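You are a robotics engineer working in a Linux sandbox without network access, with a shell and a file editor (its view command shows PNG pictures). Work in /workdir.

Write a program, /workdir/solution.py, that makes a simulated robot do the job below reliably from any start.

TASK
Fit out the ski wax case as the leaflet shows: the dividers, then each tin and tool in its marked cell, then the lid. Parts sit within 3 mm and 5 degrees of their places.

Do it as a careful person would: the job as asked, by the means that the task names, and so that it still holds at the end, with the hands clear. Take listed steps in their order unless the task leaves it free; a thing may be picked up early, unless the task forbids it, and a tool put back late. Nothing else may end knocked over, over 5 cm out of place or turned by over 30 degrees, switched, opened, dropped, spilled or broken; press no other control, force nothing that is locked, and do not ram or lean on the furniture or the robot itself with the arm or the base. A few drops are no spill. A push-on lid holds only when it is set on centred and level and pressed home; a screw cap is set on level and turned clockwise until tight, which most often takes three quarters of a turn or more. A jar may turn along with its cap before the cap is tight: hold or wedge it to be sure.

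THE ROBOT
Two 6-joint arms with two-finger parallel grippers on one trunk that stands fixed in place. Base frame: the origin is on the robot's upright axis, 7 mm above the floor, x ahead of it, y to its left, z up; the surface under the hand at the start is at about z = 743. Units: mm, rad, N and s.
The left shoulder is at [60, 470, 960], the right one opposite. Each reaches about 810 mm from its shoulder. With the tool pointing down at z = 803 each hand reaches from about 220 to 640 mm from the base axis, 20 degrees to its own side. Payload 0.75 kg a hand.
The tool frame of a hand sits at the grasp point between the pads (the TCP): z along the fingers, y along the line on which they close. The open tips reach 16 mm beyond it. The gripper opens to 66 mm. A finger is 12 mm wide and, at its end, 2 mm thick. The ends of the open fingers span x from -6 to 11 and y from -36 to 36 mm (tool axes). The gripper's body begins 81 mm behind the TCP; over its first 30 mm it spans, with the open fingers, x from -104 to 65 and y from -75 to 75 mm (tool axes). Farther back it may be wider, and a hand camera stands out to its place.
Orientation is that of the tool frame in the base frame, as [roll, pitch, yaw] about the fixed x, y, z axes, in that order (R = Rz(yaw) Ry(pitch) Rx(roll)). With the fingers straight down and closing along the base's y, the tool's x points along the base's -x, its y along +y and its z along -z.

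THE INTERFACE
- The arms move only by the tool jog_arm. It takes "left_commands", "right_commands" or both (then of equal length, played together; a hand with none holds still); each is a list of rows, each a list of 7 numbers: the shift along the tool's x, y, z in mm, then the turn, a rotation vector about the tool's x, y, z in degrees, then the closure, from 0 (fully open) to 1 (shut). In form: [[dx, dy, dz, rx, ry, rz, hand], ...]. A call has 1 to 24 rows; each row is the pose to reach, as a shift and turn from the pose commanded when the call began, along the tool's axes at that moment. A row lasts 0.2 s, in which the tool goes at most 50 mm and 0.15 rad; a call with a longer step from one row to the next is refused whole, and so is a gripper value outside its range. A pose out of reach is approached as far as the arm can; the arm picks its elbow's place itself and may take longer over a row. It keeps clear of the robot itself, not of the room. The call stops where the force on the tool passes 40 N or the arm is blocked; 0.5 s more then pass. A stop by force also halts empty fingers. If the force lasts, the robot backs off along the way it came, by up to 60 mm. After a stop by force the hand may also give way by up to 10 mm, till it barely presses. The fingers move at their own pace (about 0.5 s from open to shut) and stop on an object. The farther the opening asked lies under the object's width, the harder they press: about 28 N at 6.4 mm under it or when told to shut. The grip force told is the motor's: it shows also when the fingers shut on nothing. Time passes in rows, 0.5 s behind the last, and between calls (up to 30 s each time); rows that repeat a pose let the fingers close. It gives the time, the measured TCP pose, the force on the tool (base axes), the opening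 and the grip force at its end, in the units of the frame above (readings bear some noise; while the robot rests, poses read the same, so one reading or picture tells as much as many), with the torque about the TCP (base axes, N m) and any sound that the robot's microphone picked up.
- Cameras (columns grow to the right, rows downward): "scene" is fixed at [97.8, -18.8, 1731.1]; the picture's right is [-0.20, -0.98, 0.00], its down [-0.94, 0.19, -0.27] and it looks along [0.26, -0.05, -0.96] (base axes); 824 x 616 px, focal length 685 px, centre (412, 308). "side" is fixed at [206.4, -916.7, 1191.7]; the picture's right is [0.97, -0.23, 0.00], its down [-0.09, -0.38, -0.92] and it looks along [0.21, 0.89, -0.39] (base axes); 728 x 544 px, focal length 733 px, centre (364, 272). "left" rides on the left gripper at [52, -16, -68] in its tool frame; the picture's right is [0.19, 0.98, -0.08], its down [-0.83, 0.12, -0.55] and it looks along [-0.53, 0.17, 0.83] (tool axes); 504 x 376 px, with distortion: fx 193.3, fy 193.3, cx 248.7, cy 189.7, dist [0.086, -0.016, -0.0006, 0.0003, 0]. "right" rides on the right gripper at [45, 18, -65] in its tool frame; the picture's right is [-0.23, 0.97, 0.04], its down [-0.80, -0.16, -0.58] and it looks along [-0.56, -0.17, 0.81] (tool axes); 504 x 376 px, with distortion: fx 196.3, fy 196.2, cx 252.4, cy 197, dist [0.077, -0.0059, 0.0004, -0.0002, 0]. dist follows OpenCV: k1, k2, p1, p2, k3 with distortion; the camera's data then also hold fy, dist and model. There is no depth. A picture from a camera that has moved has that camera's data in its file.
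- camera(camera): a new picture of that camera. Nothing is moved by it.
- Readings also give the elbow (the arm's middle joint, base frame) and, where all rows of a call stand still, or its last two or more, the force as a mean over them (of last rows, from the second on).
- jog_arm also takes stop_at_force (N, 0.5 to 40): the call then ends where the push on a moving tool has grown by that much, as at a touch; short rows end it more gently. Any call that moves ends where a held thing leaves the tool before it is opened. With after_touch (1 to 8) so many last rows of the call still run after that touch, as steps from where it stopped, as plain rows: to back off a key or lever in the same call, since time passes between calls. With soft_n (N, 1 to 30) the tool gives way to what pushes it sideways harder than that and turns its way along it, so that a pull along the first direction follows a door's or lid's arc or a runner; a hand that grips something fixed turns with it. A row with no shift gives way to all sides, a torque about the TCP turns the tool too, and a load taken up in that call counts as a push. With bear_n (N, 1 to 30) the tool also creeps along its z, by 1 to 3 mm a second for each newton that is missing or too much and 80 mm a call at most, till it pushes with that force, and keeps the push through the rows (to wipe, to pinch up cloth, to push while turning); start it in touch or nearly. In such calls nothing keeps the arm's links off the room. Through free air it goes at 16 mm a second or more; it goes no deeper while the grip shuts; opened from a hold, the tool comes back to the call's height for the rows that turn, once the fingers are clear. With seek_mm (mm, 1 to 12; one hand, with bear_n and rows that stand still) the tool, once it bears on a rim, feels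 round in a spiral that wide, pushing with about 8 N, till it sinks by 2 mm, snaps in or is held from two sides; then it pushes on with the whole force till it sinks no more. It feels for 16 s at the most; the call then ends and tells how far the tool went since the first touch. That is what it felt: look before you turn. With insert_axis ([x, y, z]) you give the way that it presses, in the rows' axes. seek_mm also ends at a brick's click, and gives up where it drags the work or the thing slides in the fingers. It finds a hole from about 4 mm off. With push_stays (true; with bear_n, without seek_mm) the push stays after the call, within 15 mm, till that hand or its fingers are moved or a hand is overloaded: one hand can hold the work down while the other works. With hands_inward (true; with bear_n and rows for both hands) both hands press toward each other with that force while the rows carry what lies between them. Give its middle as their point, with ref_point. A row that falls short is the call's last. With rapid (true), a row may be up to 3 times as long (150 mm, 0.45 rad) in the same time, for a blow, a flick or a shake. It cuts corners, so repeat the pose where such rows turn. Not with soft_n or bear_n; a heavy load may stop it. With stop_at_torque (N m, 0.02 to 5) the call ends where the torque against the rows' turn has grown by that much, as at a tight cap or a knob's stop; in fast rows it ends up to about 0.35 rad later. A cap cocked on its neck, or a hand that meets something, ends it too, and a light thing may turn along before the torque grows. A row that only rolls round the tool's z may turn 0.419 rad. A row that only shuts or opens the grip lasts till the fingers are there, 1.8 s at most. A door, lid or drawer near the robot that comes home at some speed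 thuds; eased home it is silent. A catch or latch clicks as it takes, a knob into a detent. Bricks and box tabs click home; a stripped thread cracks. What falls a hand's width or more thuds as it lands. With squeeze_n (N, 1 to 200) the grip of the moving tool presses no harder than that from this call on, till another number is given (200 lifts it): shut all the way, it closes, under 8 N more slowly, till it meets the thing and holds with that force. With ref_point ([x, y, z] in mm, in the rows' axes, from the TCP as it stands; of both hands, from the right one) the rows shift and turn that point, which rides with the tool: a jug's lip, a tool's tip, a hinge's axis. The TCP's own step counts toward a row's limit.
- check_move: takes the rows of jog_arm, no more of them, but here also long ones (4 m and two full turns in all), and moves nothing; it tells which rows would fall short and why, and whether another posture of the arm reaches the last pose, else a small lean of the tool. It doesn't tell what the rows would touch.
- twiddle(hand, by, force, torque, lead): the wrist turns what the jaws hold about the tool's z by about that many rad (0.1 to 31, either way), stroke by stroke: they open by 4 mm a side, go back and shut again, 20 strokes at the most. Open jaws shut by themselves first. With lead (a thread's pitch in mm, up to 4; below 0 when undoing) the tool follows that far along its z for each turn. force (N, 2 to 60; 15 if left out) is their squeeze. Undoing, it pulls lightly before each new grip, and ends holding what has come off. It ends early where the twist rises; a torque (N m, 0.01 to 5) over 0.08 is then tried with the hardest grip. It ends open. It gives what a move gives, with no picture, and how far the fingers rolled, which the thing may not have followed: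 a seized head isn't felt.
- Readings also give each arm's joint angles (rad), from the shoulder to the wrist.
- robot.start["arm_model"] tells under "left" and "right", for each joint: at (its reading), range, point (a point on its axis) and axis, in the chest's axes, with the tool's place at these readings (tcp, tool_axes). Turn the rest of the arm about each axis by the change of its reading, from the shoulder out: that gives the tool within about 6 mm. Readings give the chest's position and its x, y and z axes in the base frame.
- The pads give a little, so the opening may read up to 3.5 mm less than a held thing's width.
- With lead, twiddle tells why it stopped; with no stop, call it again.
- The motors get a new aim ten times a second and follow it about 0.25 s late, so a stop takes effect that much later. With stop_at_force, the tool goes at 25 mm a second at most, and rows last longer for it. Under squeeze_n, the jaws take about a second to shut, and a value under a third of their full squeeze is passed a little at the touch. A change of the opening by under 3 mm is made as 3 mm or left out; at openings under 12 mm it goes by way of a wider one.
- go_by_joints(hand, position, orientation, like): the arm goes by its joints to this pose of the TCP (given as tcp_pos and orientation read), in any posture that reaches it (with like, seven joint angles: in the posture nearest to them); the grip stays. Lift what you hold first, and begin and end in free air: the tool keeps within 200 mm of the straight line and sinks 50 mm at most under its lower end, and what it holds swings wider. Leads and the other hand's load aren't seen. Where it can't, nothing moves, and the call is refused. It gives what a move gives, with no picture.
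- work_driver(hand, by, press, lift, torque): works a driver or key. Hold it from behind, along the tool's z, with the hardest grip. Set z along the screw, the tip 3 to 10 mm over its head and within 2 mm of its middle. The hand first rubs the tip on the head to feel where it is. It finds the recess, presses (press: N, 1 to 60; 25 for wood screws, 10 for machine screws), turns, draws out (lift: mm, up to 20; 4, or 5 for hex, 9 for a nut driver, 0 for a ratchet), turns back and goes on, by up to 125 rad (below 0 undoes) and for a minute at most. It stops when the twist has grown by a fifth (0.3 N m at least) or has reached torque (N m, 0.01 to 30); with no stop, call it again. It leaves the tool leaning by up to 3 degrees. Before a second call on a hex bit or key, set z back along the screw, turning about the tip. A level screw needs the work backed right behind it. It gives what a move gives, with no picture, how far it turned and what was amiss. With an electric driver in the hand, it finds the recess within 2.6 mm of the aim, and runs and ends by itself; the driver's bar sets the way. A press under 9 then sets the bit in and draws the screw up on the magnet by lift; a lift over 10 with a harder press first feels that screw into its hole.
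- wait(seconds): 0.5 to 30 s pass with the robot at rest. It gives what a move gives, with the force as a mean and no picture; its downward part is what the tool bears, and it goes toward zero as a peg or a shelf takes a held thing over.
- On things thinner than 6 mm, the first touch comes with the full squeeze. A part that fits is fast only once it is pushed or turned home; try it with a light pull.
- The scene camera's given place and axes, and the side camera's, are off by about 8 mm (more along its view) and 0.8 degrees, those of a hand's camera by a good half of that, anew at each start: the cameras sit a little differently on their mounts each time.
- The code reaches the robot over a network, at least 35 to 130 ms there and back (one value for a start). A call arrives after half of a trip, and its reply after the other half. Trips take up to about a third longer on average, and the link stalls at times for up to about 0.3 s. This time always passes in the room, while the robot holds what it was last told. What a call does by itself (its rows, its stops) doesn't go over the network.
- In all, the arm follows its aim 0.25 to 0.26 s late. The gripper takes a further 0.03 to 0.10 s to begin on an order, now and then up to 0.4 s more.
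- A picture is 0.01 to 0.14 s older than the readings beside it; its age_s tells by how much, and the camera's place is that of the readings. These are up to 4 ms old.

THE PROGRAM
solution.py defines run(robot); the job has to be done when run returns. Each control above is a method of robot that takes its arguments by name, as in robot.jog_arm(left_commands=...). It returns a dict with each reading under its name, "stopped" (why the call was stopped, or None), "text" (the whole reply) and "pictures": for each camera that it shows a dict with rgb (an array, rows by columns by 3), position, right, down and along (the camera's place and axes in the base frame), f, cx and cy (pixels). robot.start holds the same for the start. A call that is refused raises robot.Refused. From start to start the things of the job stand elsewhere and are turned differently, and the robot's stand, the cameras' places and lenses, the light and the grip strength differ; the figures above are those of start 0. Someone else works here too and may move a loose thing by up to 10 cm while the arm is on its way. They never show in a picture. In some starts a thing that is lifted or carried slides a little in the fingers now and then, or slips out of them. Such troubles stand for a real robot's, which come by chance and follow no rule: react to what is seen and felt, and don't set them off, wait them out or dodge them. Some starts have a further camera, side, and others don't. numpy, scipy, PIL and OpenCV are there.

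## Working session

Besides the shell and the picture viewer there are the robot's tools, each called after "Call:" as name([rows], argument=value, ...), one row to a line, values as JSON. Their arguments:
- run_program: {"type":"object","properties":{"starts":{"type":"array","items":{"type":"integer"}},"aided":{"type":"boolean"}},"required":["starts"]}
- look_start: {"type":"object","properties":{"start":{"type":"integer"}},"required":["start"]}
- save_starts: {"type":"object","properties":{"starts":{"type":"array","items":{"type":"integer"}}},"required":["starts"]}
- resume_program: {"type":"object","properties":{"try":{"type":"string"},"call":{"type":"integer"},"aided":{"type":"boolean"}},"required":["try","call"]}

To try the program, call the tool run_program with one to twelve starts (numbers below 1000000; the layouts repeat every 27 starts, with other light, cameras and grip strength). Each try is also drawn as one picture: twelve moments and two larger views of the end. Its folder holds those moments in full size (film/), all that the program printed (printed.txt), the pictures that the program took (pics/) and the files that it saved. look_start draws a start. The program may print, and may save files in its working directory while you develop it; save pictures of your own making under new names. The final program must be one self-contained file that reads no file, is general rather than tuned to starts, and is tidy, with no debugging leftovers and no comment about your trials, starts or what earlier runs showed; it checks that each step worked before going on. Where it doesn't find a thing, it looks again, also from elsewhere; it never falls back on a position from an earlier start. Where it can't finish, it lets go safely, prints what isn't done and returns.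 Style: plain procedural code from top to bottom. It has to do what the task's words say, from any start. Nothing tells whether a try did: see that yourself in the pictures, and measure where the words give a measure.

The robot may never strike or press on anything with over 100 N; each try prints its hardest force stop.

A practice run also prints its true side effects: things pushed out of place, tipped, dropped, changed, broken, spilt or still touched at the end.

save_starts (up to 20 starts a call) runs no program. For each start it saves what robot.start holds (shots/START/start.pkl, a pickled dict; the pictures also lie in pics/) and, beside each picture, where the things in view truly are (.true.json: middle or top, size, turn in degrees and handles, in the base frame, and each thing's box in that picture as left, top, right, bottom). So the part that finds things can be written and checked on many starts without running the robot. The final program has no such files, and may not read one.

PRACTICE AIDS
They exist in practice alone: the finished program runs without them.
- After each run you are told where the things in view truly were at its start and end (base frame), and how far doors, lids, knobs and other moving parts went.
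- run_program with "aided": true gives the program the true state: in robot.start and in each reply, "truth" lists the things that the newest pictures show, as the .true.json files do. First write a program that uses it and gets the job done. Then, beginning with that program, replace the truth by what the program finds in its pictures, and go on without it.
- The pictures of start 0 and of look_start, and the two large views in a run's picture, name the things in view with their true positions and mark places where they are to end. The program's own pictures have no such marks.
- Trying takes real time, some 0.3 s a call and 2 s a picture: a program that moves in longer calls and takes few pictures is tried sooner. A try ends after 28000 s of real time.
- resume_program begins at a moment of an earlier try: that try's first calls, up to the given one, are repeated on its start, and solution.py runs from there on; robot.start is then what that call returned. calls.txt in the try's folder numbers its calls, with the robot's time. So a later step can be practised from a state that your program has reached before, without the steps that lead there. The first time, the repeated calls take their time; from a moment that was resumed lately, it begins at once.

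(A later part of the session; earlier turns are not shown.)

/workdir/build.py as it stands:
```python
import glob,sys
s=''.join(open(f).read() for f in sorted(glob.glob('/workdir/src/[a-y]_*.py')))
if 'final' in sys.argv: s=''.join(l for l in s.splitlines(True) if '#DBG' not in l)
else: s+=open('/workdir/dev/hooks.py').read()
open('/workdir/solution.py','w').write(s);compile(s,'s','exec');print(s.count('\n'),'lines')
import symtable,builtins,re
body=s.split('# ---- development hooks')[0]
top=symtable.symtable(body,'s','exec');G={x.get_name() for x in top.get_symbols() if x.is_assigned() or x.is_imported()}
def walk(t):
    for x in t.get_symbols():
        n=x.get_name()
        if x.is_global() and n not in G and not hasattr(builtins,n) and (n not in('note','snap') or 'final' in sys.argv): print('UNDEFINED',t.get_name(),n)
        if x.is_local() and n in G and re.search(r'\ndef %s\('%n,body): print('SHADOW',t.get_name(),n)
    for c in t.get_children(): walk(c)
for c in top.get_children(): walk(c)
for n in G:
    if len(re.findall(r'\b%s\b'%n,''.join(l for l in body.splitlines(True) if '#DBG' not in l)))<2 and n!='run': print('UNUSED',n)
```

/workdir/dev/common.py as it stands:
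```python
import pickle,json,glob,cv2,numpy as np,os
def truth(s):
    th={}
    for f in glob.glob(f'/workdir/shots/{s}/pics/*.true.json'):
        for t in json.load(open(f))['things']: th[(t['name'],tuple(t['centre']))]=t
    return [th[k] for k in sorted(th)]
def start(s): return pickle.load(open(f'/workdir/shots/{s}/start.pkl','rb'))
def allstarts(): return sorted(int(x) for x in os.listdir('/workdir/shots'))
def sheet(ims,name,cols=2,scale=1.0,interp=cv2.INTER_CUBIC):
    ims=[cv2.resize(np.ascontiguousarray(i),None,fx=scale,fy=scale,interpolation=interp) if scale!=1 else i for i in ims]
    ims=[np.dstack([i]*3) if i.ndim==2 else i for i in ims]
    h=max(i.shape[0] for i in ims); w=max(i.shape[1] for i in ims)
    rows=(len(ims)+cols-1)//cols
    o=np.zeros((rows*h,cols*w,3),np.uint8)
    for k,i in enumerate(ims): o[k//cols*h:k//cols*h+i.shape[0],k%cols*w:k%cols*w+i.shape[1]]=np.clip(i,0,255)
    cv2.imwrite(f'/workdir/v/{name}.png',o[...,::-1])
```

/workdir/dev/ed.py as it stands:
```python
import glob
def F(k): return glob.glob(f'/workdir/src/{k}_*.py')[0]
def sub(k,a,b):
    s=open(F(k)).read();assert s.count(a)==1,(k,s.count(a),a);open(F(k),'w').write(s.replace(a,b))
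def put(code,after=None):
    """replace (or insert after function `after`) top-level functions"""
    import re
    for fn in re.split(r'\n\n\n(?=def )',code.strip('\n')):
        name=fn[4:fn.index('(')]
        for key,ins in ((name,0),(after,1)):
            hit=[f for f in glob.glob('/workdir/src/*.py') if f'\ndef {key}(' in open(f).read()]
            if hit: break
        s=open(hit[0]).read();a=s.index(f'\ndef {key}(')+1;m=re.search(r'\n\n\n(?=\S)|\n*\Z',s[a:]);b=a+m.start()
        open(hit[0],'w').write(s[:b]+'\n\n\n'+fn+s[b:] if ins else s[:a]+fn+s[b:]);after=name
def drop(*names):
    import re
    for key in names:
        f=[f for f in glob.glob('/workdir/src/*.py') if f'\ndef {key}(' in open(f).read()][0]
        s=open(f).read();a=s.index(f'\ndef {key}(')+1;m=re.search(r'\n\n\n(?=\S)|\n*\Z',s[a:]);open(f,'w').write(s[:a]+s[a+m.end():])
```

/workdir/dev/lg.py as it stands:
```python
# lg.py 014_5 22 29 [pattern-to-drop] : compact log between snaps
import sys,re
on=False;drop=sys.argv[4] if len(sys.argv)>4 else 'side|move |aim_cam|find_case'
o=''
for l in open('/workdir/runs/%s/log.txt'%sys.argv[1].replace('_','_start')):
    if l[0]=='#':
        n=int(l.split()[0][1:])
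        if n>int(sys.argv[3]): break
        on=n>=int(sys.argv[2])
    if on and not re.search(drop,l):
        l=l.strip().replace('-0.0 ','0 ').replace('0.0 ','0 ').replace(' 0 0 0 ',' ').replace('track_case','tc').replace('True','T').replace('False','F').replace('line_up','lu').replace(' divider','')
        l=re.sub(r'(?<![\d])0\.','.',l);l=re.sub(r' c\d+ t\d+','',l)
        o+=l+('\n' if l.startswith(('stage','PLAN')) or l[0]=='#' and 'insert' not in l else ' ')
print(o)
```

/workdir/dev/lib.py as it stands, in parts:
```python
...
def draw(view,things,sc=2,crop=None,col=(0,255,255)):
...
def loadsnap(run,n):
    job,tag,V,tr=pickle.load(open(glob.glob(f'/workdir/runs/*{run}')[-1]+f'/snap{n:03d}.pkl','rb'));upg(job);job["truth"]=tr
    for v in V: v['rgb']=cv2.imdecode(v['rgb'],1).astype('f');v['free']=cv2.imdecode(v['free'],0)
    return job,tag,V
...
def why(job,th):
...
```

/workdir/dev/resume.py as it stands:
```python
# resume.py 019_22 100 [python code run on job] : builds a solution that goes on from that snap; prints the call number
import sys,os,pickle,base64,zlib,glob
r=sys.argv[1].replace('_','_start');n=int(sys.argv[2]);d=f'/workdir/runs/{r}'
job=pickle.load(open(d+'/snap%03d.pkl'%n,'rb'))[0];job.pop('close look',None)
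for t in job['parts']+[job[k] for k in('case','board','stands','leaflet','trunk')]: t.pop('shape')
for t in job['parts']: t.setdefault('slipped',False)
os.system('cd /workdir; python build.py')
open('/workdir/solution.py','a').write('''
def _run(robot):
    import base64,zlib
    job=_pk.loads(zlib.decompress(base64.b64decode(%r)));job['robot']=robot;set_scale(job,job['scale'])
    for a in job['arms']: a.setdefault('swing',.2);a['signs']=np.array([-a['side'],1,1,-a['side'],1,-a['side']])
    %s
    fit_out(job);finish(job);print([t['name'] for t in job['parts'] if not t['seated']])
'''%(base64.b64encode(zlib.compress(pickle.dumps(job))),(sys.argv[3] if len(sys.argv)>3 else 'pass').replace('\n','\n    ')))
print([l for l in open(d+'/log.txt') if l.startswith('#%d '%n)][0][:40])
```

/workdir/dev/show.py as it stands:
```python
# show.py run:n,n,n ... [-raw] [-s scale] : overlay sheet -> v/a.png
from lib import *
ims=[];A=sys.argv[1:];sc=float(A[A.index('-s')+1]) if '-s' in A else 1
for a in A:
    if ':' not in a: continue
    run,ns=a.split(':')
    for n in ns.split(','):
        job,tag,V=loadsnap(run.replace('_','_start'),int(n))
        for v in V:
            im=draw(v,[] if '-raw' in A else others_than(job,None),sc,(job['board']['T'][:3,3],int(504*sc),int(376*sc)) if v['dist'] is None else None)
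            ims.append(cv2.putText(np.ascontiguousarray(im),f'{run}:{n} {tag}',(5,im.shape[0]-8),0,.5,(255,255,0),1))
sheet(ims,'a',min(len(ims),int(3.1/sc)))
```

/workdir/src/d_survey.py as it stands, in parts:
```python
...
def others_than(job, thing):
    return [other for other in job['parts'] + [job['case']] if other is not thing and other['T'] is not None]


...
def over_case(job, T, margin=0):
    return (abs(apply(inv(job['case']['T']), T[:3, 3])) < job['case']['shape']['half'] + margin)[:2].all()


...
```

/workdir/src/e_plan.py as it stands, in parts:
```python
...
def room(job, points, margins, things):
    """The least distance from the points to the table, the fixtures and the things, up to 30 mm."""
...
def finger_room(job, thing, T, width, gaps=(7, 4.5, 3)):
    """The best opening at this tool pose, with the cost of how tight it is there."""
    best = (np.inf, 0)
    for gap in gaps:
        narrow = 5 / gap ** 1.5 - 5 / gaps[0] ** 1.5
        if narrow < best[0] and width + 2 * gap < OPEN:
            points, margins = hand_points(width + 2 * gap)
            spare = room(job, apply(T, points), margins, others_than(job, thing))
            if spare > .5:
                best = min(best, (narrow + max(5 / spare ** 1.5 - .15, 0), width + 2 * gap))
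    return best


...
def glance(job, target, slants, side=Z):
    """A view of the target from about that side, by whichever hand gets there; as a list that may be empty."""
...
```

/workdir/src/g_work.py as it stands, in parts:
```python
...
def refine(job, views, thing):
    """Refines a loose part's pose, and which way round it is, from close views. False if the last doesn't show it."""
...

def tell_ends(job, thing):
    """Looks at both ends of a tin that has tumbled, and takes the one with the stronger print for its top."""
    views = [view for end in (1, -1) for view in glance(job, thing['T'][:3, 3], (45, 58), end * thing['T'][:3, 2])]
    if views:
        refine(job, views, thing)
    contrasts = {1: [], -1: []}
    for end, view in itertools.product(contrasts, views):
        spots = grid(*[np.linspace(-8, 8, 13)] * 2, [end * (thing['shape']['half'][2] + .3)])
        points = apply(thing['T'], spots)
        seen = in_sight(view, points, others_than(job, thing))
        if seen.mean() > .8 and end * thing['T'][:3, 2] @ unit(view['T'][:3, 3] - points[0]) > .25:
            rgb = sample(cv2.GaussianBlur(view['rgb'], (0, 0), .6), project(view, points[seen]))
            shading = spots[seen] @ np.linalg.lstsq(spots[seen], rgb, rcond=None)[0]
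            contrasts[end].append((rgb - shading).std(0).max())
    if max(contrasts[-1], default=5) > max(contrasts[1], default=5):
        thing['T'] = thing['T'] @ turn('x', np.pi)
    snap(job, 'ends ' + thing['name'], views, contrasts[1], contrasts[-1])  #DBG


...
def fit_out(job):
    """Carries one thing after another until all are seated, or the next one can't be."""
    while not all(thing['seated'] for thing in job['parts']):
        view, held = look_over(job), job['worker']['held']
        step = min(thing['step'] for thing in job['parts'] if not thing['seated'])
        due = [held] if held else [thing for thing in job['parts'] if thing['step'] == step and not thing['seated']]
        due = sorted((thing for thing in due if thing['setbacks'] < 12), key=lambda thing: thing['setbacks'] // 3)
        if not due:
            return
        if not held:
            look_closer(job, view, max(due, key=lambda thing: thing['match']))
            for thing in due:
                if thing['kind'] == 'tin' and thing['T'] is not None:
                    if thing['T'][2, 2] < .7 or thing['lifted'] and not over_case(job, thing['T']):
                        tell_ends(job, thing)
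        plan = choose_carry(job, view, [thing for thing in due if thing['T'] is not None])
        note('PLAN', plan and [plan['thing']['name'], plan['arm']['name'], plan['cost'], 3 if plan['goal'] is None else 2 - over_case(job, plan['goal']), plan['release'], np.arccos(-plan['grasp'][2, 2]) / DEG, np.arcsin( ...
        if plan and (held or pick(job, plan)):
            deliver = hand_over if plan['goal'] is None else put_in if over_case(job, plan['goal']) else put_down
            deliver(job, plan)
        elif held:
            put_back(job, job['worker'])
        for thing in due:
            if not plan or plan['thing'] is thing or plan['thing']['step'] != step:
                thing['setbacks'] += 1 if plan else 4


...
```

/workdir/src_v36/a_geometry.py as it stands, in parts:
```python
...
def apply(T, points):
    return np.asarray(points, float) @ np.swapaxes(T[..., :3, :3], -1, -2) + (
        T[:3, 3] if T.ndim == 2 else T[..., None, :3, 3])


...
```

View /workdir/v/a.png

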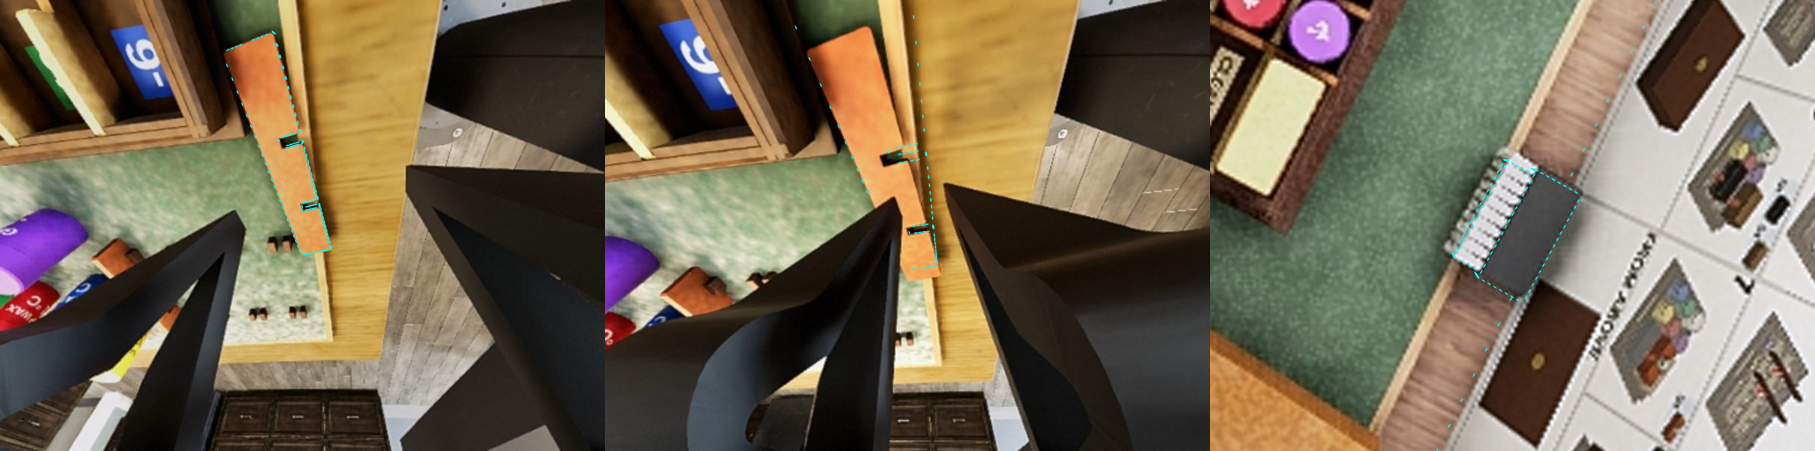

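```bash
cd /workdir/dev; cat > e83.py <<'E'
from ed import *
sub('g','''def tell_ends(job, thing):
    """Looks at both ends of a tin that has tumbled, and takes the one with the stronger print for its top."""
    views = [view for end in (1, -1) for view in glance(job, thing['T'][:3, 3], (45, 58), end * thing['T'][:3, 2])]
    if views:
        refine(job, views, thing)
    contrasts = {1: [], -1: []}
    for end, view in itertools.product(contrasts, views):''','''def inspect(job, thing):
    """Looks at both ends of a thing that may have tumbled. A tin's top is the end with the stronger print."""
    views = [view for end in (1, -1) for view in glance(job, thing['T'][:3, 3], (45, 58), end * thing['T'][:3, 2])]
    if views:
        refine(job, views, thing)
    contrasts = {1: [], -1: []}
    for end, view in itertools.product(contrasts, views if thing['kind'] == 'tin' else []):''')
sub('g','''                if thing['kind'] == 'tin' and thing['T'] is not None:
                    if thing['T'][2, 2] < .7 or thing['lifted'] and not over_case(job, thing['T']):
                        tell_ends(job, thing)
''','''                handled_tin = thing['kind'] == 'tin' and thing['lifted']
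                if thing['T'] is not None and (thing['T'][2, 2] < .7 or handled_tin and not over_case(job, thing['T'])):
                    inspect(job, thing)
''')
E
python e83.py; python resume.py 030_104 107 "job['parts'][11]['slipped']=True"; python lg.py 030_104 105 109 'move|side|track'
```

```text
1882 lines
#107 c565 t915 survey (0.50 0.70 0.73)

#105 pick brush T
refine brush 1 .82 1.00 .94 [.2 -.7 -.1] .22 #106 last look T
gripped 32.80 33.64 [-1.1 -.1 -2.5 0 0 .0] STOPPED jog_arm stopped in row 5 (left hand): the held thing left the tool; the commanded pose is now the measured one TEXT stopped in row 5 (left hand): the held thing left the tool; the commanded pose is now the measured one LOST brush [533.0 35.5 108.4] find_case .72 [-.2 .1 .0] #107 survey (.50 .70 .73)
PLAN None
find_case .72 [-.2 .1 .0] #108 survey (.62 .69 .73)
aim_camera left [0 0 190.0] 2.33 #109 closer brush .52
aim_camera left [0 0 190.0] 2.11 
```

Call:
resume_program(try="030_start104", call=565, aided=true)

```text
start 104: the program ran to its end; ended at 1196 s after 71 calls; force stops 0; side effects: none; picture: runs/031_start104/film.png
truly, at the start (base frame, mm): long divider middle [251.0, 270.0, 775.0], turned 103.0 degrees; short divider middle [318.0, 289.0, 775.0], turned 103.0 degrees; long divider middle [290.0, 290.0, 775.0], turned 103.0 degrees; short divider middle [361.0, 301.0, 775.0], turned 104.0 degrees; white wax tin middle [388.0, 376.0, 788.0], turned -109.0 degrees; green wax tin middle [452.0, 374.0, 788.0], turned -104.0 degrees; blue wax tin middle [576.0, 376.0, 780.0], turned -126.0 degrees; purple wax tin middle [465.0, 270.0, 788.0], turned 8.0 degrees; red wax tin middle [483.0, 315.0, 788.0], turned 179.0 degrees; yellow wax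 tin middle [420.0, 221.0, 788.0], turned 60.0 degrees; waxing cork middle [503.0, 154.0, 786.0], turned -77.0 degrees; black ski brush middle [526.0, 53.0, 786.0], turned -77.0 degrees; orange cleaner flask middle [311.0, -111.0, 788.0], turned -60.0 degrees; wax case lid middle [507.0, -147.0, 804.0], turned -173.0 degrees; ski wax case middle [377.0, 73.0, 777.0], turned -77.0 degrees; green project board middle [409.0, 80.0, 763.0], turned -77.0 degrees
truly, at the end (base frame, mm): long divider middle [359.0, 65.0, 780.0], turned -77.0 degrees; short divider middle [381.0, 67.0, 780.0], turned -168.0 degrees; long divider middle [401.0, 74.0, 780.0], turned -78.0 degrees; short divider middle [371.0, 108.0, 780.0], turned -168.0 degrees; white wax tin middle [408.0, 139.0, 793.0], turned -155.0 degrees; green wax tin middle [366.0, 129.0, 793.0], turned -90.0 degrees; blue wax tin middle [325.0, 120.0, 793.0], turned 126.0 degrees; purple wax tin middle [417.0, 97.0, 793.0], turned 29.0 degrees; red wax tin middle [376.0, 89.0, 793.0], turned 107.0 degrees; yellow wax tin middle [335.0, 79.0, 793.0], turned -14.0 degrees; waxing cork middle [430.0, 38.0, 791.0], turned -78.0 degrees; black ski brush middle [571.0, 84.0, 777.0], turned -81.0 degrees; orange cleaner flask middle [312.0, -111.0, 788.0], turned -60.0 degrees; wax case lid middle [508.0, -148.0, 804.0], turned -173.0 degrees
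['brush', 'flask', 'lid']
```

```bash
cd /workdir/dev; python lg.py 031_104 0 12 'move|side|track'; cat > t83.py <<'E'
import lib
from lib import *
ims=[]
for n in range(1,12):
    try: job,tag,V=loadsnap('031_start104',n)
    except Exception: break
    if tag.startswith('ends'):
        th=job['parts'][11];print(n,th['T'][2],len(V));why(job,th)
        ims+=[draw(v,[th,job['leaflet']],1.2) for v in V]
sheet(ims,'a',3)
E
python t83.py
```

```text
#1 survey (.62 .71 .73)
aim_camera left [-237.5 0 148.4] 4.73 TEXT left joints allow a turn about the tool's z of: [4.538, -1.396] refine brush 26 .81 .95 1.00 [-3.5 1.1 2.0] -6.30 #2 ends brush () ()
PLAN (brush left 24.45 2 63.72 99.68 78.00 [-20.6 -9.8 .0])
refine brush 2 .71 .98 .92 [-.5 1.0 4.1] -4.61 #3 pick brush T
find_case .72 [-.2 .1 .0] #4 survey (.58 .70 .73)
aim_camera left [-195.1 0 121.9] 3.50 refine brush 2 .87 .98 1.00 [4.3 .5 -4.5] -10.42 #5 ends brush () ()
PLAN None
find_case .72 [-.2 .1 .0] #6 survey (.58 .70 .73)
aim_camera left [0 0 190.0] 2.32 #7 closer brush .48
aim_camera left [0 0 190.0] 2.11 #8 closer brush .39
aim_camera left [0 0 190.0] 2.10 #9 closer brush .47
aim_camera left [0 0 190.0] 2.31 #10 closer brush .40
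aim_camera left [0 0 190.0] 2.10 #11 closer brush .42
aim_camera right [0 0 190.0] 2.24 TEXT right joints allow a turn about the tool's z of: [4.189, -1.745] #12 closer brush .42
aim_camera right [0 0 190.0] 1.94 
2 [ 0.022  1.     0.009 11.351] 1
    brush start left 254 (2.44 self 101.73 [0.0 -9.8 0.0] 2.47)
    brush start right 0 None
    brush seat left 1281 (3.13 self 0.00 [-14.0 0.0 15.4] 0.01)
    brush seat right 1495 (3.13 self 0.00 [-14.0 0.0 15.4] 0.69)
5 [ 0.05  -0.991 -0.126 10.93 ] 1
    brush start left 150 (-0.94 leaflet 113.44 [20.6 -9.8 0.0] 2.99)
    brush start right 0 None
    brush seat left 1281 (3.13 self 0.00 [-14.0 0.0 15.4] 0.01)
    brush seat right 1495 (3.13 self 0.00 [-14.0 0.0 15.4] 0.69)
```

View /workdir/v/a.png

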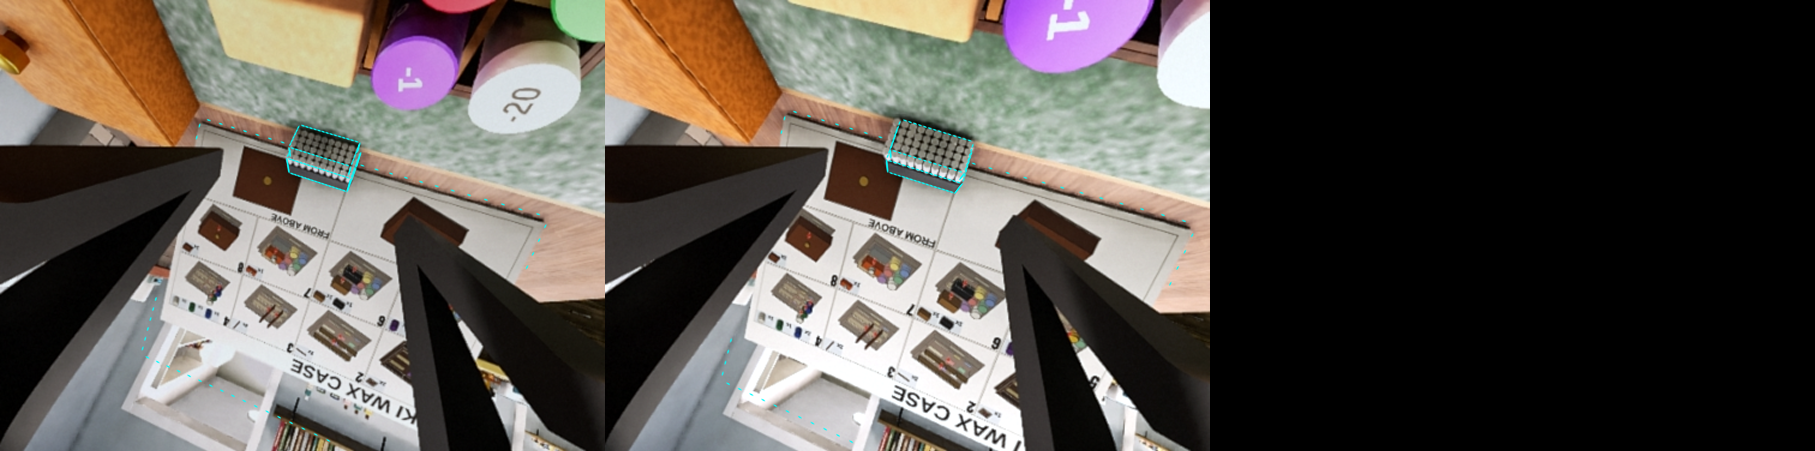

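```bash
cd /workdir/dev; cat > e84.py <<'E'
from ed import *
sub('g','''    if views:
        refine(job, views, thing)
    contrasts''','''    if len(views) < 2:
        views += glance(job, thing['T'][:3, 3], (0, 15, 30))
    if views:
        refine(job, views, thing)
    contrasts''')
sub('e','''    """The best opening at this tool pose, with the cost of how tight it is there."""
    best = (np.inf, 0)
''','''    """The best opening at this tool pose, with the cost of how tight it is. After setbacks the fingers may graze."""
    best, graze = (np.inf, 0), max(thing['setbacks'] - 2, 0) / 2
''')
sub('e',"spare = room(job, apply(T, points), margins, others_than(job, thing))","spare = room(job, apply(T, points), margins, others_than(job, thing)) + graze")
sub('g',"+= 1 if plan else 4","+= 1 if plan else 3")
E
python e84.py; python resume.py 030_104 107 "job['parts'][11]['slipped']=True"
```

```text
1884 lines
#107 c565 t915 survey (0.50 0.70 0.73)
```

Call:
resume_program(try="030_start104", call=565, aided=true)

```text
start 104: the program ran to its end; ended at 1616 s after 293 calls; force stops 0; side effects: none; picture: runs/032_start104/film.png
truly, at the start (base frame, mm): long divider middle [251.0, 270.0, 775.0], turned 103.0 degrees; short divider middle [318.0, 289.0, 775.0], turned 103.0 degrees; long divider middle [290.0, 290.0, 775.0], turned 103.0 degrees; short divider middle [361.0, 301.0, 775.0], turned 104.0 degrees; white wax tin middle [388.0, 376.0, 788.0], turned -109.0 degrees; green wax tin middle [452.0, 374.0, 788.0], turned -104.0 degrees; blue wax tin middle [576.0, 376.0, 780.0], turned -126.0 degrees; purple wax tin middle [465.0, 270.0, 788.0], turned 8.0 degrees; red wax tin middle [483.0, 315.0, 788.0], turned 179.0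 degrees; yellow wax tin middle [420.0, 221.0, 788.0], turned 60.0 degrees; waxing cork middle [503.0, 154.0, 786.0], turned -77.0 degrees; black ski brush middle [526.0, 53.0, 786.0], turned -77.0 degrees; orange cleaner flask middle [311.0, -111.0, 788.0], turned -60.0 degrees; wax case lid middle [507.0, -147.0, 804.0], turned -173.0 degrees; ski wax case middle [377.0, 73.0, 777.0], turned -77.0 degrees; green project board middle [409.0, 80.0, 763.0], turned -77.0 degrees
truly, at the end (base frame, mm): black ski brush middle [348.0, 21.0, 791.0], turned -77.0 degrees; wax case lid middle [379.0, 69.0, 809.0], turned -78.0 degrees
[]
```

```bash
cd /workdir/dev; python sm.py 032; python lg.py 032_104 0 30 'move|side|track|aim_c|TEXT' | cut -c1-260 | head -50; python resume.py 030_106 53 "job['parts'][3]['lifted']=True;job['parts'][3]['setbacks']=1"
```

```text
104:  bru*(43) bru*(49) bru*(43){2,-6,4°} bru*(26){4,2,-2°} bru(10) fla lid{2,4,-0°} | 1615s 13min
#1 survey (.61 .71 .74)
refine brush 26 .72 .98 1.00 [-1.4 3.0 -.8] -8.57 #2 ends brush () ()
PLAN (brush left 42.53 2 58.72 101.73 78.00 [20.6 -9.8 .0])
refine brush 2 .65 1.00 .90 [1.2 -3.3 1.3] -8.13 #3 pick brush T
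find_case .71 [-.2 .1 .0] #4 survey (.51 .71 .74)
#5 closer brush .51
#6 closer brush .45
#7 closer brush .46
#8 closer brush .45
#9 closer brush .46
#10 closer brush .47
#11 closer brush .44
refine brush 2 .61 1.00 1.00 [3.5 1.6 -1.2] -8.71 #12 ends brush () ()
PLAN (brush left 48.70 2 58.72 101.73 78.00 [20.6 -9.8 .0])
refine brush 2 .51 1.00 .85 [.8 -3.0 1.1] -7.39 #13 pick brush T
find_case .71 [-.2 .1 .0] #14 survey (.50 .70 .74)
#15 closer brush .51
#16 closer brush .43
#17 closer brush .46
#18 closer brush .44
#19 closer brush .46
#20 closer brush .45
#21 closer brush .44
refine brush 2 .60 .99 1.00 [2.3 -1.5 -1.0] -8.88 #22 ends brush () ()
PLAN (brush left 43.31 2 63.72 101.73 -78.00 [-20.6 9.8 .0])
refine brush 2 .73 .98 1.00 [.4 -.6 -.6] -10.68 #23 pick brush T
refine brush 2 .64 .97 1.00 [-.2 -.1 .5] -9.87 #24 last look T
gripped 50.80 49.72 [-3.4 3.1 4.8 0 0 .0] held (.39 .36 .56 .33 .30 .49 .33 .28 .38 .14 .15 .13 .35 .41 .31 .36 .28 .25 .29 .20 .19 .07 .09 .08) [2.1 .7 -5.9 -.6 4.1 1.1] 50.50 #25 down brush
held (.60 .59 .53 .56 .53 .50 .52 .41 .42) [0 .1 -.1 -.7 .1 -.1] 50.50 #26 down brush
refine brush 2 .48 1.00 1.00 [-2.9 -.6 -.5] -2.93 find_case .73 [-.2 .1 -.0] #27 survey (.48 .69 .74)
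#28 closer brush .45
#29 closer brush .46
#30 closer brush .52

1884 lines
#53 c337 t537 survey (0.48 0.61 0.71 0.7
```

Call:
resume_program(try="030_start106", call=337, aided=true)

```text
start 106: the program ran to its end; ended at 1743 s after 702 calls; force stops 0; side effects: none; picture: runs/033_start106/film.png
truly, at the start (base frame, mm): long divider middle [381.0, 119.0, 773.0], turned 96.0 degrees; short divider middle [464.0, 128.0, 773.0], turned 96.0 degrees; long divider middle [432.0, 109.0, 773.0], turned 103.0 degrees; short divider middle [505.0, 132.0, 773.0], turned 96.0 degrees; white wax tin middle [652.0, 222.0, 778.0], turned -54.0 degrees; green wax tin middle [597.0, 91.0, 786.0], turned -162.0 degrees; blue wax tin middle [551.0, 126.0, 786.0], turned -36.0 degrees; purple wax tin middle [546.0, 60.0, 786.0], turned 44.0 degrees; red wax tin middle [620.0, 134.0, 786.0], turned -104.0 degrees; yellow wax tin middle [563.0, 199.0, 786.0], turned -120.0 degrees; waxing cork middle [615.0, -23.0, 784.0], turned -84.0 degrees; black ski brush middle [627.0, -124.0, 784.0], turned -84.0 degrees; orange cleaner flask middle [371.0, -301.0, 783.0], turned 117.0 degrees; wax case lid middle [556.0, -310.0, 801.0], turned -169.0 degrees; ski wax case middle [483.0, -89.0, 775.0], turned -84.0 degrees; green project board middle [515.0, -85.0, 761.0], turned -84.0 degrees
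truly, at the end (base frame, mm): long divider middle [461.0, -89.0, 778.0], turned -84.0 degrees; short divider middle [482.0, -89.0, 778.0], turned 6.0 degrees; long divider middle [503.0, -85.0, 778.0], turned -84.0 degrees; short divider middle [478.0, -48.0, 778.0], turned -174.0 degrees; white wax tin middle [516.0, -23.0, 791.0], turned -85.0 degrees; green wax tin middle [475.0, -27.0, 791.0], turned 170.0 degrees; blue wax tin middle [436.0, -34.0, 791.0], turned -34.0 degrees; purple wax tin middle [521.0, -66.0, 791.0], turned -6.0 degrees; red wax tin middle [479.0, -70.0, 791.0], turned -167.0 degrees; yellow wax tin middle [439.0, -74.0, 791.0], turned -163.0 degrees; waxing cork middle [528.0, -124.0, 789.0], turned 96.0 degrees; black ski brush middle [446.0, -134.0, 789.0], turned -84.0 degrees; orange cleaner flask middle [486.0, -129.0, 792.0], turned -84.0 degrees; wax case lid middle [482.0, -87.0, 807.0], turned -83.0 degrees
[]
```

```bash
cd /workdir/dev; python sm.py 033; python lg.py 033_106 0 16 'side|track|aim_c|TEXT' | cut -c1-500 | head -50
```

```text
106:  sho** sho* sho~ whi gre blu!UNSEATED#50 blu red yel* yel pur* pur bru*(13) bru cor*(19){-1,0,-5°} cor fla lid | 1742s 30min
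#1 survey (.47 .61 .68 .78 .83 .78 .84 .71 .69 .56 .79)
#2 closer short .39
#3 closer short .39
#4 closer short .38
#5 closer short .39
#6 closer short .40
#7 closer short .40
#8 closer short .40
refine short 2 .78 1.00 .96 [-1.5 -1.2 .1] -.01 #9 ends short () ()
PLAN (short left 3.61 3 34.05 90.00 90.00 [-30.5 -5.9 .0])
refine short 2 .84 1.00 1.00 [-.4 -.2 -.1] -.82 #10 pick short T
move 2 [-.4 .1 -1.5] [.3 .3 -.1] refine short 2 .82 1.00 1.00 [.1 -.1 -.2] -.95 #11 last look T
move 1.50 [-1.4 2.1 -2.7] [.7 0 .1] move 1.50 [.8 -3.0 .0] [-.3 -.1 .0] move 1.50 [2.1 -3.2 3.6] [-.8 -.4 .1] move 1.50 [.3 1.0 1.1] [0 -.1 -.3] gripped 23.00 24.05 [-2.6 .2 .8 0 0 -.0] move None [-.2 1.2 1.7] [.4 .2 .1] move None [-.1 .5 .4] [0 -.2 .3] move 2 [.1 .5 -.3] [-.3 -.1 -.1] #12 handover [-2.4 -2.2 5.8 -.1 0 .0] .84 23.00
move 2 [-1.5 -.3 -2.2] [-.4 -.2 .4] #13 handover [-.8 -2.3 4.2 0 0 .0] .74 23.00
move 1 [1.1 -.9 -.6] [-.2 .1 -.1] move 1 [.9 1.0 1.3] [.1 -.1 -.3] move 1 [-.5 .5 -.5] [-.1 -.2 .3] taken 3.80 23.00 [.4 -1.4 -.8 0 0 .0] [.2 2.2 2.1] [-.4 .5 -2.1] move None [-.4 .3 -2.3] [.2 -.6 -.0] held (.71 .64 .62) [1.0 .4 .4 .1 .2 -.0] 3.80 find_case .81 [.5 0 .0] #14 survey (.40 .62 .68 .77 .82 .77 .82 .71 .67 .55 .78)
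PLAN (short right 7.13 2 17.80 15.82 .06 [8.5 -.4 3.6])
held (.74 .78 .66) [.1 -.2 -.1 .1 -1.5 -.1] 3.80 #15 down short
held (.81 .80 .73) [-.1 0 .1 0 -.1 -.0] 3.80 #16 down short
move None [1.2 .5 1.4] [.1 -.2 -.1] move None [0 .4 1.2] [.5 -.4 -.2] refine short 1 .95 1.00 .96 [-1.9 .2 .1] -2.49 find_case .80 [.5 0 .0] 
```

```bash
cd /workdir; python build.py; cp -r src src_v37; cd dev; python show.py 033_106:11,12,13,50 -s 1.2; python score.py 033; python lg.py 033_106 48 53 'side|track|aim_c|TEXT|move' | cut -c1-400
```

```text
1884 lines
106 case moves: 1 | | lon0.3 lon0.3 sho0.3 sho0.8 whi1.2 gre1.0 blu2.7 red1.5 yel0.7 pur1.4 bru1.6 cor0.2 fla0.7 lid0.0
#48 insert blue tin stage 17.05 0 12.87 [-2.3 .3 12.5 .3 1.0 .1] [-1.4 3.0 1.1]
#49 insert blue tin stage -.50 0 .82 [.4 0 .8 .1 0 .2] [-5.0 6.6 5.0]
centre [.3 -.2 .8] #50 placed blue tin F (.79 .79) [2.6 -.4 .1 .1 -.8 -.0] 2.47 .97
find_case .78 [-.5 .1 .0] #51 survey (.87 .83 .70 .84 .71 .65 .58 .78)
PLAN (blue tin right 1.65 1 43.30 8.00 .00 [0 0 16.0])
refine blue tin 1 .80 .97 1.00 [.3 .6 .1] 4.95 #52 pick blue tin T
#53 placed blue tin T (.85 .80) [1.0 -2.2 .6 -.1 -1.1 -.0] 2.42 .97
find_case .79 [-.5 .1 .0] 
```

View /workdir/v/a.png

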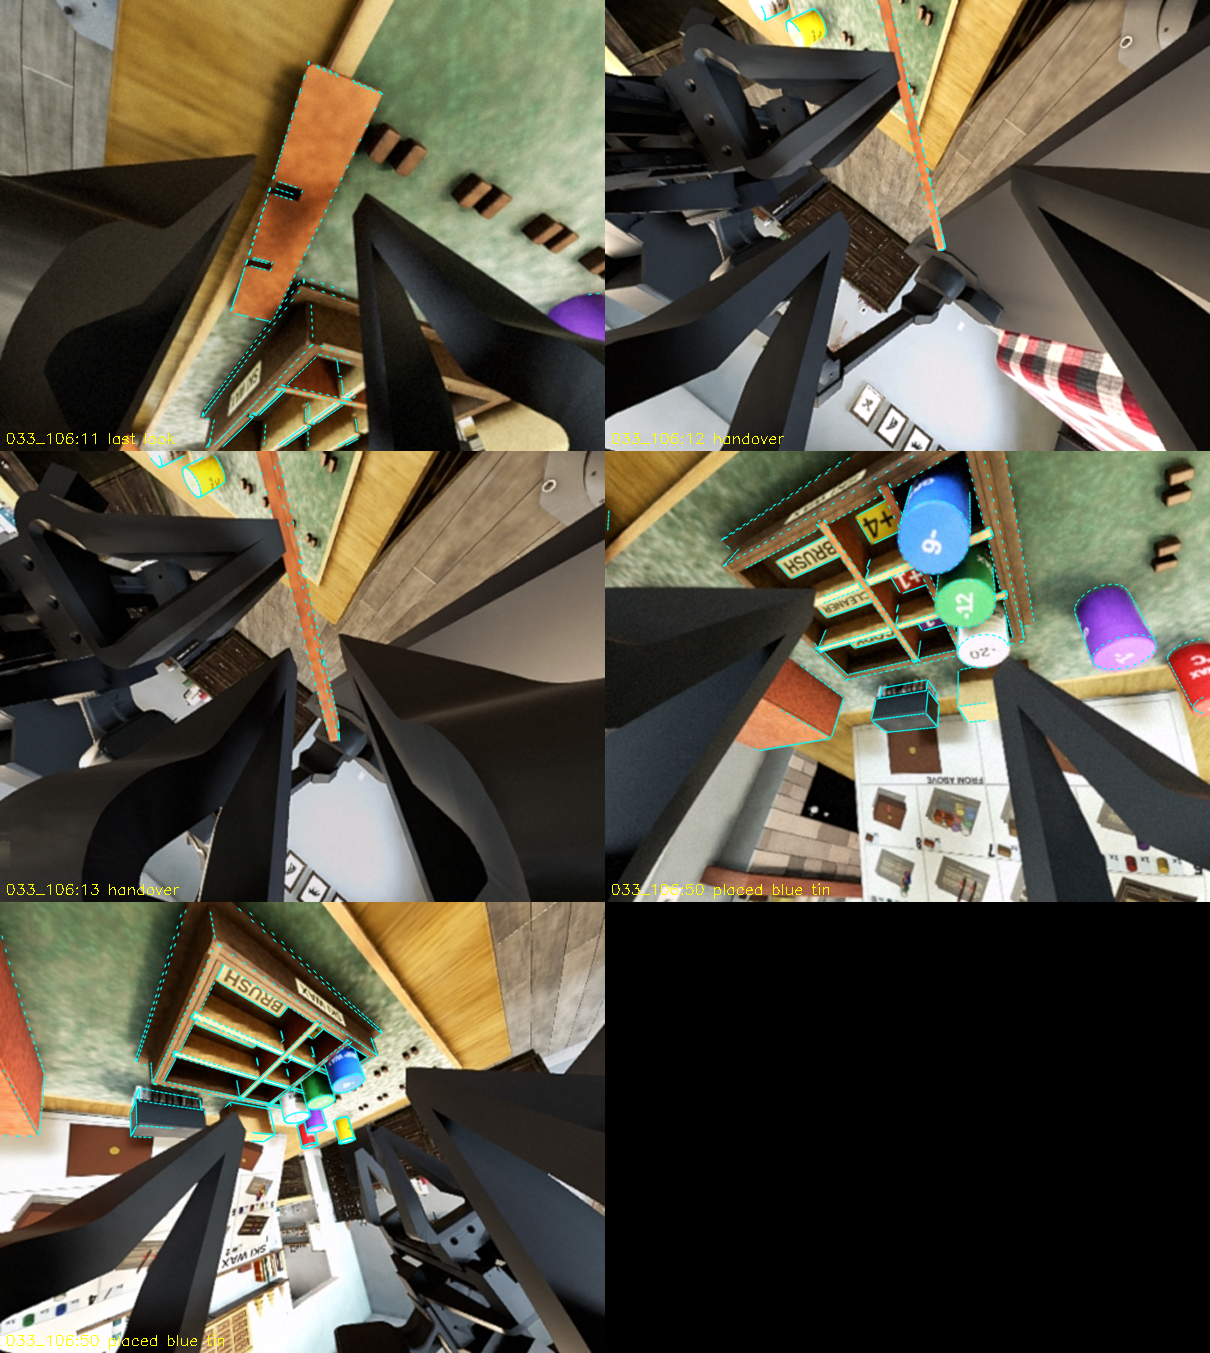

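```bash
cd /workdir; cat src/a_geometry.py; cat dev/score.py; cat runs/0{27,30}_start*/log.txt | grep ' placed ' | grep -v -E 'divider|lid' | awk '{print $(NF-1)}' | python3 -c "
import sys,numpy as np
v=np.array([float(x) for x in sys.stdin]);print(len(v),np.histogram(v,[0,.5,1,1.5,1.8,2,2.2,2.4,2.6,3,99]))"
```

```text
"""Fits out the ski wax case: dividers, tins, tools and lid, in the leaflet's order.

Lengths are in mm, angles in rad, poses are 4x4 matrices. The world frame has the base frame's axes and is tied
to the case as it is first seen, with z = 0 on the felt that it stands on.
"""
import itertools

import cv2
import numpy as np
from scipy.linalg import block_diag
from scipy.ndimage import gaussian_filter1d, maximum_filter
from scipy.optimize import least_squares
from scipy.spatial import ConvexHull
from scipy.spatial.transform import Rotation

# ---------------------------------------------------------------- poses

DEG = np.pi / 180
X, Y, Z = np.eye(3)
inv = np.linalg.inv


def norm(v):
    return np.sqrt((np.asarray(v) ** 2).sum(-1))


def unit(v):
    return np.asarray(v) / (norm(v)[..., None] + 1e-12)


def shift(x=0.0, y=0.0, z=0.0):
    x, y, z = np.broadcast_arrays(x, y, z)
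    T = np.tile(np.eye(4), x.shape + (1, 1))
    T[..., 0, 3], T[..., 1, 3], T[..., 2, 3] = x, y, z
    return T


def turn(axis, angle):
    i, j = {'x': (1, 2), 'y': (2, 0), 'z': (0, 1)}[axis]
    T = np.tile(np.eye(4), np.shape(angle) + (1, 1))
    T[..., i, i] = T[..., j, j] = np.cos(angle)
    T[..., j, i], T[..., i, j] = np.sin(angle), -np.sin(angle)
    return T


def twist(v):
    T = shift(*v[:3])
    T[:3, :3] = Rotation.from_rotvec(v[3:]).as_matrix()
    return T


def untwist(T):
    return np.concatenate([T[..., :3, 3], Rotation.from_matrix(T[..., :3, :3]).as_rotvec()], -1)


def apply(T, points):
    return np.asarray(points, float) @ np.swapaxes(T[..., :3, :3], -1, -2) + (
        T[:3, 3] if T.ndim == 2 else T[..., None, :3, 3])


def nudged(T, v):
    """T shifted by v[:3] and turned by v[3:] about its own origin, along the outer axes."""
    return shift(*T[:3, 3]) @ twist(v) @ shift(*-T[:3, 3]) @ T


def heading(T):
    return np.arctan2(T[1, 0], T[0, 0])


def angle_between(A, B):
    return norm(untwist(inv(A) @ B)[3:])


def grid(*axes):
    return np.stack(np.meshgrid(*axes, indexing='ij'), -1).reshape(-1, len(axes)).astype(float)


# ---------------------------------------------------------------- the kit

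# Hue (degrees), its spread, and the ranges of saturation and brightness.
COLOURS = {
    'blue': (213, 25, .2, 1, .25, 1), 'green': (130, 32, .2, 1, .3, 1), 'white': (0, 999, 0, .16, .45, 1),
    'yellow': (54, 13, .3, 1, .35, 1), 'red': (0, 16, .3, 1, .3, 1), 'purple': (282, 28, .18, 1, .2, 1),
    'birch': (46, 15, .1, .65, .5, 1), 'cherry': (26, 19, .3, .92, .3, 1), 'cork': (40, 18, .15, .8, .35, 1),
    'black': (0, 999, 0, .22, 0, .5), 'orange': (24, 15, .45, 1, .45, 1), 'leather': (21, 14, .42, .95, .2, 1),
    'brass': (42, 12, .5, 1, .3, 1), 'walnut': (20, 18, .25, .9, .08, .72), 'cream': (45, 60, 0, .35, .5, 1),
    'felt': (115, 48, .06, .6, .08, .7),
}
RIM, FLOOR, TABLE = 32, 6, -8
DIVIDERS, BLOCKS, CLOSE_FITS = ('long', 'short'), ('cork', 'brush', 'flask'), ('long', 'short', 'lid')
FIXTURES = ('board', 'stands', 'leaflet', 'trunk')
COLUMNS, ROWS = (-64.5, -19.5, 45), (-45, 0, 45)
LONG_GROOVES, SHORT_GROOVES = (-22.5, 22.5), (-42, 3)
TIN_CELLS = dict(zip(('blue', 'green', 'white', 'yellow', 'red', 'purple'), itertools.product(COLUMNS, ROWS)))

# The parts: the leaflet's step, name, shape, colour, and the seat's x and y in the case.
PARTS = ([(2, 'long divider', 'long', 'birch', (0, y)) for y in LONG_GROOVES]
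         + [(3, 'short divider', 'short', 'cherry', (x, 0)) for x in SHORT_GROOVES]
         + [(4, colour + ' tin', 'tin', colour, TIN_CELLS[colour]) for colour in ('white', 'green', 'blue')]
         + [(5, colour + ' tin', 'tin', colour, TIN_CELLS[colour]) for colour in ('purple', 'red', 'yellow')]
         + [(6, 'cork', 'cork', 'cork', (45, 45)), (6, 'brush', 'brush', 'black', (45, -45)),
            (7, 'flask', 'flask', 'orange', (45, 0)), (8, 'lid', 'lid', 'leather', (0, 0))])


def box(x0, x1, y0, y1, z0, z1, colour=''):
    return np.array([[x0, y0], [x1, y0], [x1, y1], [x0, y1]], float), z0, z1, colour


def block(length, width, z0, z1, colour=''):
    return box(-length / 2, length / 2, -width / 2, width / 2, z0, z1, colour)


def cylinder(radius, z0, z1, colour=''):
    angles = np.arange(24) * np.pi / 12
    return 1.005 * radius * np.c_[np.cos(angles), np.sin(angles)], z0, z1, colour


def between(half, gaps, width=6.2):
    """The stretches of a strip that remain beside its grooves or notches."""
    return np.r_[-half, np.add.outer(gaps, [-width / 2, width / 2]).ravel(), half].reshape(-1, 2)


def depth_outside(shape, points):
    """About how far points (in the shape's frame) lie outside the shape; negative inside."""
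    return np.maximum.reduceat(points @ shape['normals'].T - shape['offsets'], shape['first'], -1).min(-1)


def make_shape(scale, prisms, prints=(), pitch=4.5, rounding=0.0):
    """Planes, edge samples and face samples of upright prisms, with flat prints on them. The origin is midway up."""
    middle = max(p[2] for p in prisms) / 2
    normals, offsets, first, corners, edges, faces, colours = [], [], [], [], [], [], []
    for outline, z0, z1, colour in list(prisms) + list(prints):
        low, high = (np.c_[outline, np.full(len(outline), z - middle)] * scale for z in (z0, z1))
        sides = np.cross(unit(np.roll(low, -1, 0) - low), Z)
        lines, centre = [], high.mean(0)
        for k, side in enumerate(sides):
            after = (k + 1) % len(sides)
            lines.append((high[k], high[after], side if z1 > z0 else Z, Z, False))
            count = min(int(norm(high[k] - high[after]) / pitch / 2) + 1, 12)
            for u in (np.arange(count) + .5) / count:
                p, drop = high[k] + u * (high[after] - high[k]), low[k] - high[k]
                faces += [(*centre + v * (p - centre), *Z) for v in (.45, .78)]
                if z1 > z0:
                    faces += [(*centre + v * (p - centre) + drop, *-Z) for v in (.45, .78)]
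                    faces += [(*p + v * drop, *side) for v in (.2, .5, .8)]
            if z1 > z0:
                lines += [(low[k], low[after], side, -Z, False), (low[k], high[k], sides[k - 1], side, len(sides) > 4)]
        colours += [colour] * (len(faces) - len(colours))
        for a, b, one, other, smooth in lines:
            length, curved = norm(b - a), len(sides) > 4
            count = int(np.clip(round(length / pitch * (1 if z1 > z0 else 1.6)), 1 if curved else 4, 24))
            edges += [(*(a + b) / 2 + u * (length - 4) * unit(b - a), *unit(b - a), *one, *other, smooth,
                       length + 9 * curved) for u in (np.arange(count) + .5) / count - .5]
        if z1 > z0:
            first.append(len(normals))
            normals += [*sides, Z, -Z]
            offsets += [*(sides * low).sum(1), high[0, 2], -low[0, 2]]
            corners += [*low, *high]
    corners, edges, faces = np.array(corners), np.array(edges), np.array(faces)
    shape = dict(normals=np.array(normals), offsets=np.array(offsets), first=first, half=corners.max(0),
                 corners=corners[ConvexHull(corners).vertices])
    across = .3 * (edges[:, 6:9] - edges[:, 9:12])
    bare = np.minimum(depth_outside(shape, edges[:, :3] + across), depth_outside(shape, edges[:, :3] - across)) > 0
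    outer = depth_outside(shape, faces[:, :3] + .3 * faces[:, 3:]) > 0
    edges[:, :3] -= rounding * (edges[:, 6:9] + edges[:, 9:12]) * (1 - edges[:, 12:13])
    return dict(shape, rounding=rounding, edges=edges[bare], faces=faces[outer], colours=np.array(colours)[outer])


def make_shapes(scale):
    walls = [block(203, 164, 0, FLOOR)]
    for s in (-1, 1):
        walls += [box(*sorted((88 * s, 92 * s)), -72.5, 72.5, FLOOR, RIM),
                  box(-88, 88, *sorted((68.5 * s, 72.5 * s)), FLOOR, RIM)]
        walls += [box(*sorted((84.5 * s, 88 * s)), a, b, FLOOR, RIM) for a, b in between(68.5, LONG_GROOVES)]
        walls += [box(a, b, *sorted((65 * s, 68.5 * s)), FLOOR, RIM) for a, b in between(84.5, SHORT_GROOVES)]
    prisms = dict(
        long=[block(174.8, 5, 0, 13)] + [box(a, b, -2.5, 2.5, 13, 26) for a, b in between(87.4, SHORT_GROOVES)],
        short=[block(135.8, 5, 13, 26)] + [box(a, b, -2.5, 2.5, 0, 13) for a, b in between(67.9, LONG_GROOVES)],
        tin=[cylinder(18, 0, 54)],
        brush=[block(75, 36, 18, 50), block(68, 31, 0, 18, 'white')],
        cork=[block(75, 36, 0, 50)],
        flask=[block(75, 36, 0, 35), cylinder(12.5, 35, 55, 'white')],
        lid=[block(199, 160, 0, 65), cylinder(6, 65, 74, 'any'), cylinder(13, 74, 88, 'brass')])
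    shapes = {kind: make_shape(scale, parts, rounding=dict(long=0, short=0, tin=.2).get(kind, .5))
              for kind, parts in prisms.items()}
    return dict(shapes, case=make_shape(scale, walls, case_labels()),
                board=make_shape(scale, [block(720, 310, 0, -TABLE)], [block(703, 293, -TABLE, -TABLE)], pitch=15),
                stands=make_shape(scale, [box(x - 7, x + 7, y - 10, y + 10, 0, 9)
                                          for x, y in grid([-49, 49], [-67.5, -22.5, 22.5, 67.5])], pitch=15),
                leaflet=make_shape(scale, [block(420, 350, 0, 30)], pitch=15),
                trunk=make_shape(1, [block(364, 1300, 0, 400)], pitch=99))


def case_labels():
    return ([box(x - 13, x + 13, y - 10, y + 10, 6.5, 6.5, colour) for colour, (x, y) in TIN_CELLS.items()]
            + [box(16, 74, y - 8, y + 8, 6.5, 6.5, 'cream') for y in ROWS])


# score.py RUN : true case moves, others' moves, and seat errors before the lid (aided runs)
from lib import *
for d in sorted(glob.glob(f'/workdir/runs/{sys.argv[1]}_start*'),key=lambda d:int(d.split('start')[1])):
    last=None;o=[];err={};L={};mv=[];tl={}
    for f in sorted(glob.glob(d+'/snap*.pkl')):
        job,tag,V,tr=pickle.load(open(f,'rb'));c=[t for t in tr or [] if t['name']=='ski wax case']
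        for t in tr or []:
            n=t['name'];x=np.array(t['centre'])
            if 'divider' not in n and 'ski wax case'!=n and n in L and norm(x-L[n])>2.5 and not any(TN[p['name']]==n and p['lifted'] for p in job['parts']): mv.append('%s#%s:%.0f/%d°'%(n[:6],f[-7:-4],norm(x-L[n]),t['tilt']))
            L[n]=x;tl[n]=t['tilt']
        if not c: continue
        c=c[0];p=np.r_[c['centre'][:2],c['yaw']]
        if last is None: last=p
        if norm(p-last)>2: o.append('#%s %s %s'%(f[-7:-4],tag[:10],(p-last).astype(int)));last=p
        C=shift(*c['centre'])@turn('z',c['yaw']*DEG);k=c['size'][0]/203
        for q in job['parts']:
            if q['seated']:
                e=[apply(inv(C),t['centre'])[:2]-np.multiply(q['cell'],k) for t in tr if t['name']==TN[q['name']]]
                if e and min(map(norm,e))<20: err[q['name'][:3]+str(q['cell'])]=min(e,key=norm)
    print(d.split('start')[1],'case moves:',len(o),'|',*mv,'|',' '.join('%s%.1f'%(n[:3],norm(e)) for n,e in err.items()),*['TILT %s %d'%x for x in tl.items() if x[1]>2])
209 (array([51, 89, 51,  7,  3,  3,  1,  2,  2,  0]), array([ 0. ,  0.5,  1. ,  1.5,  1.8,  2. ,  2.2,  2.4,  2.6,  3. , 99. ]))
```

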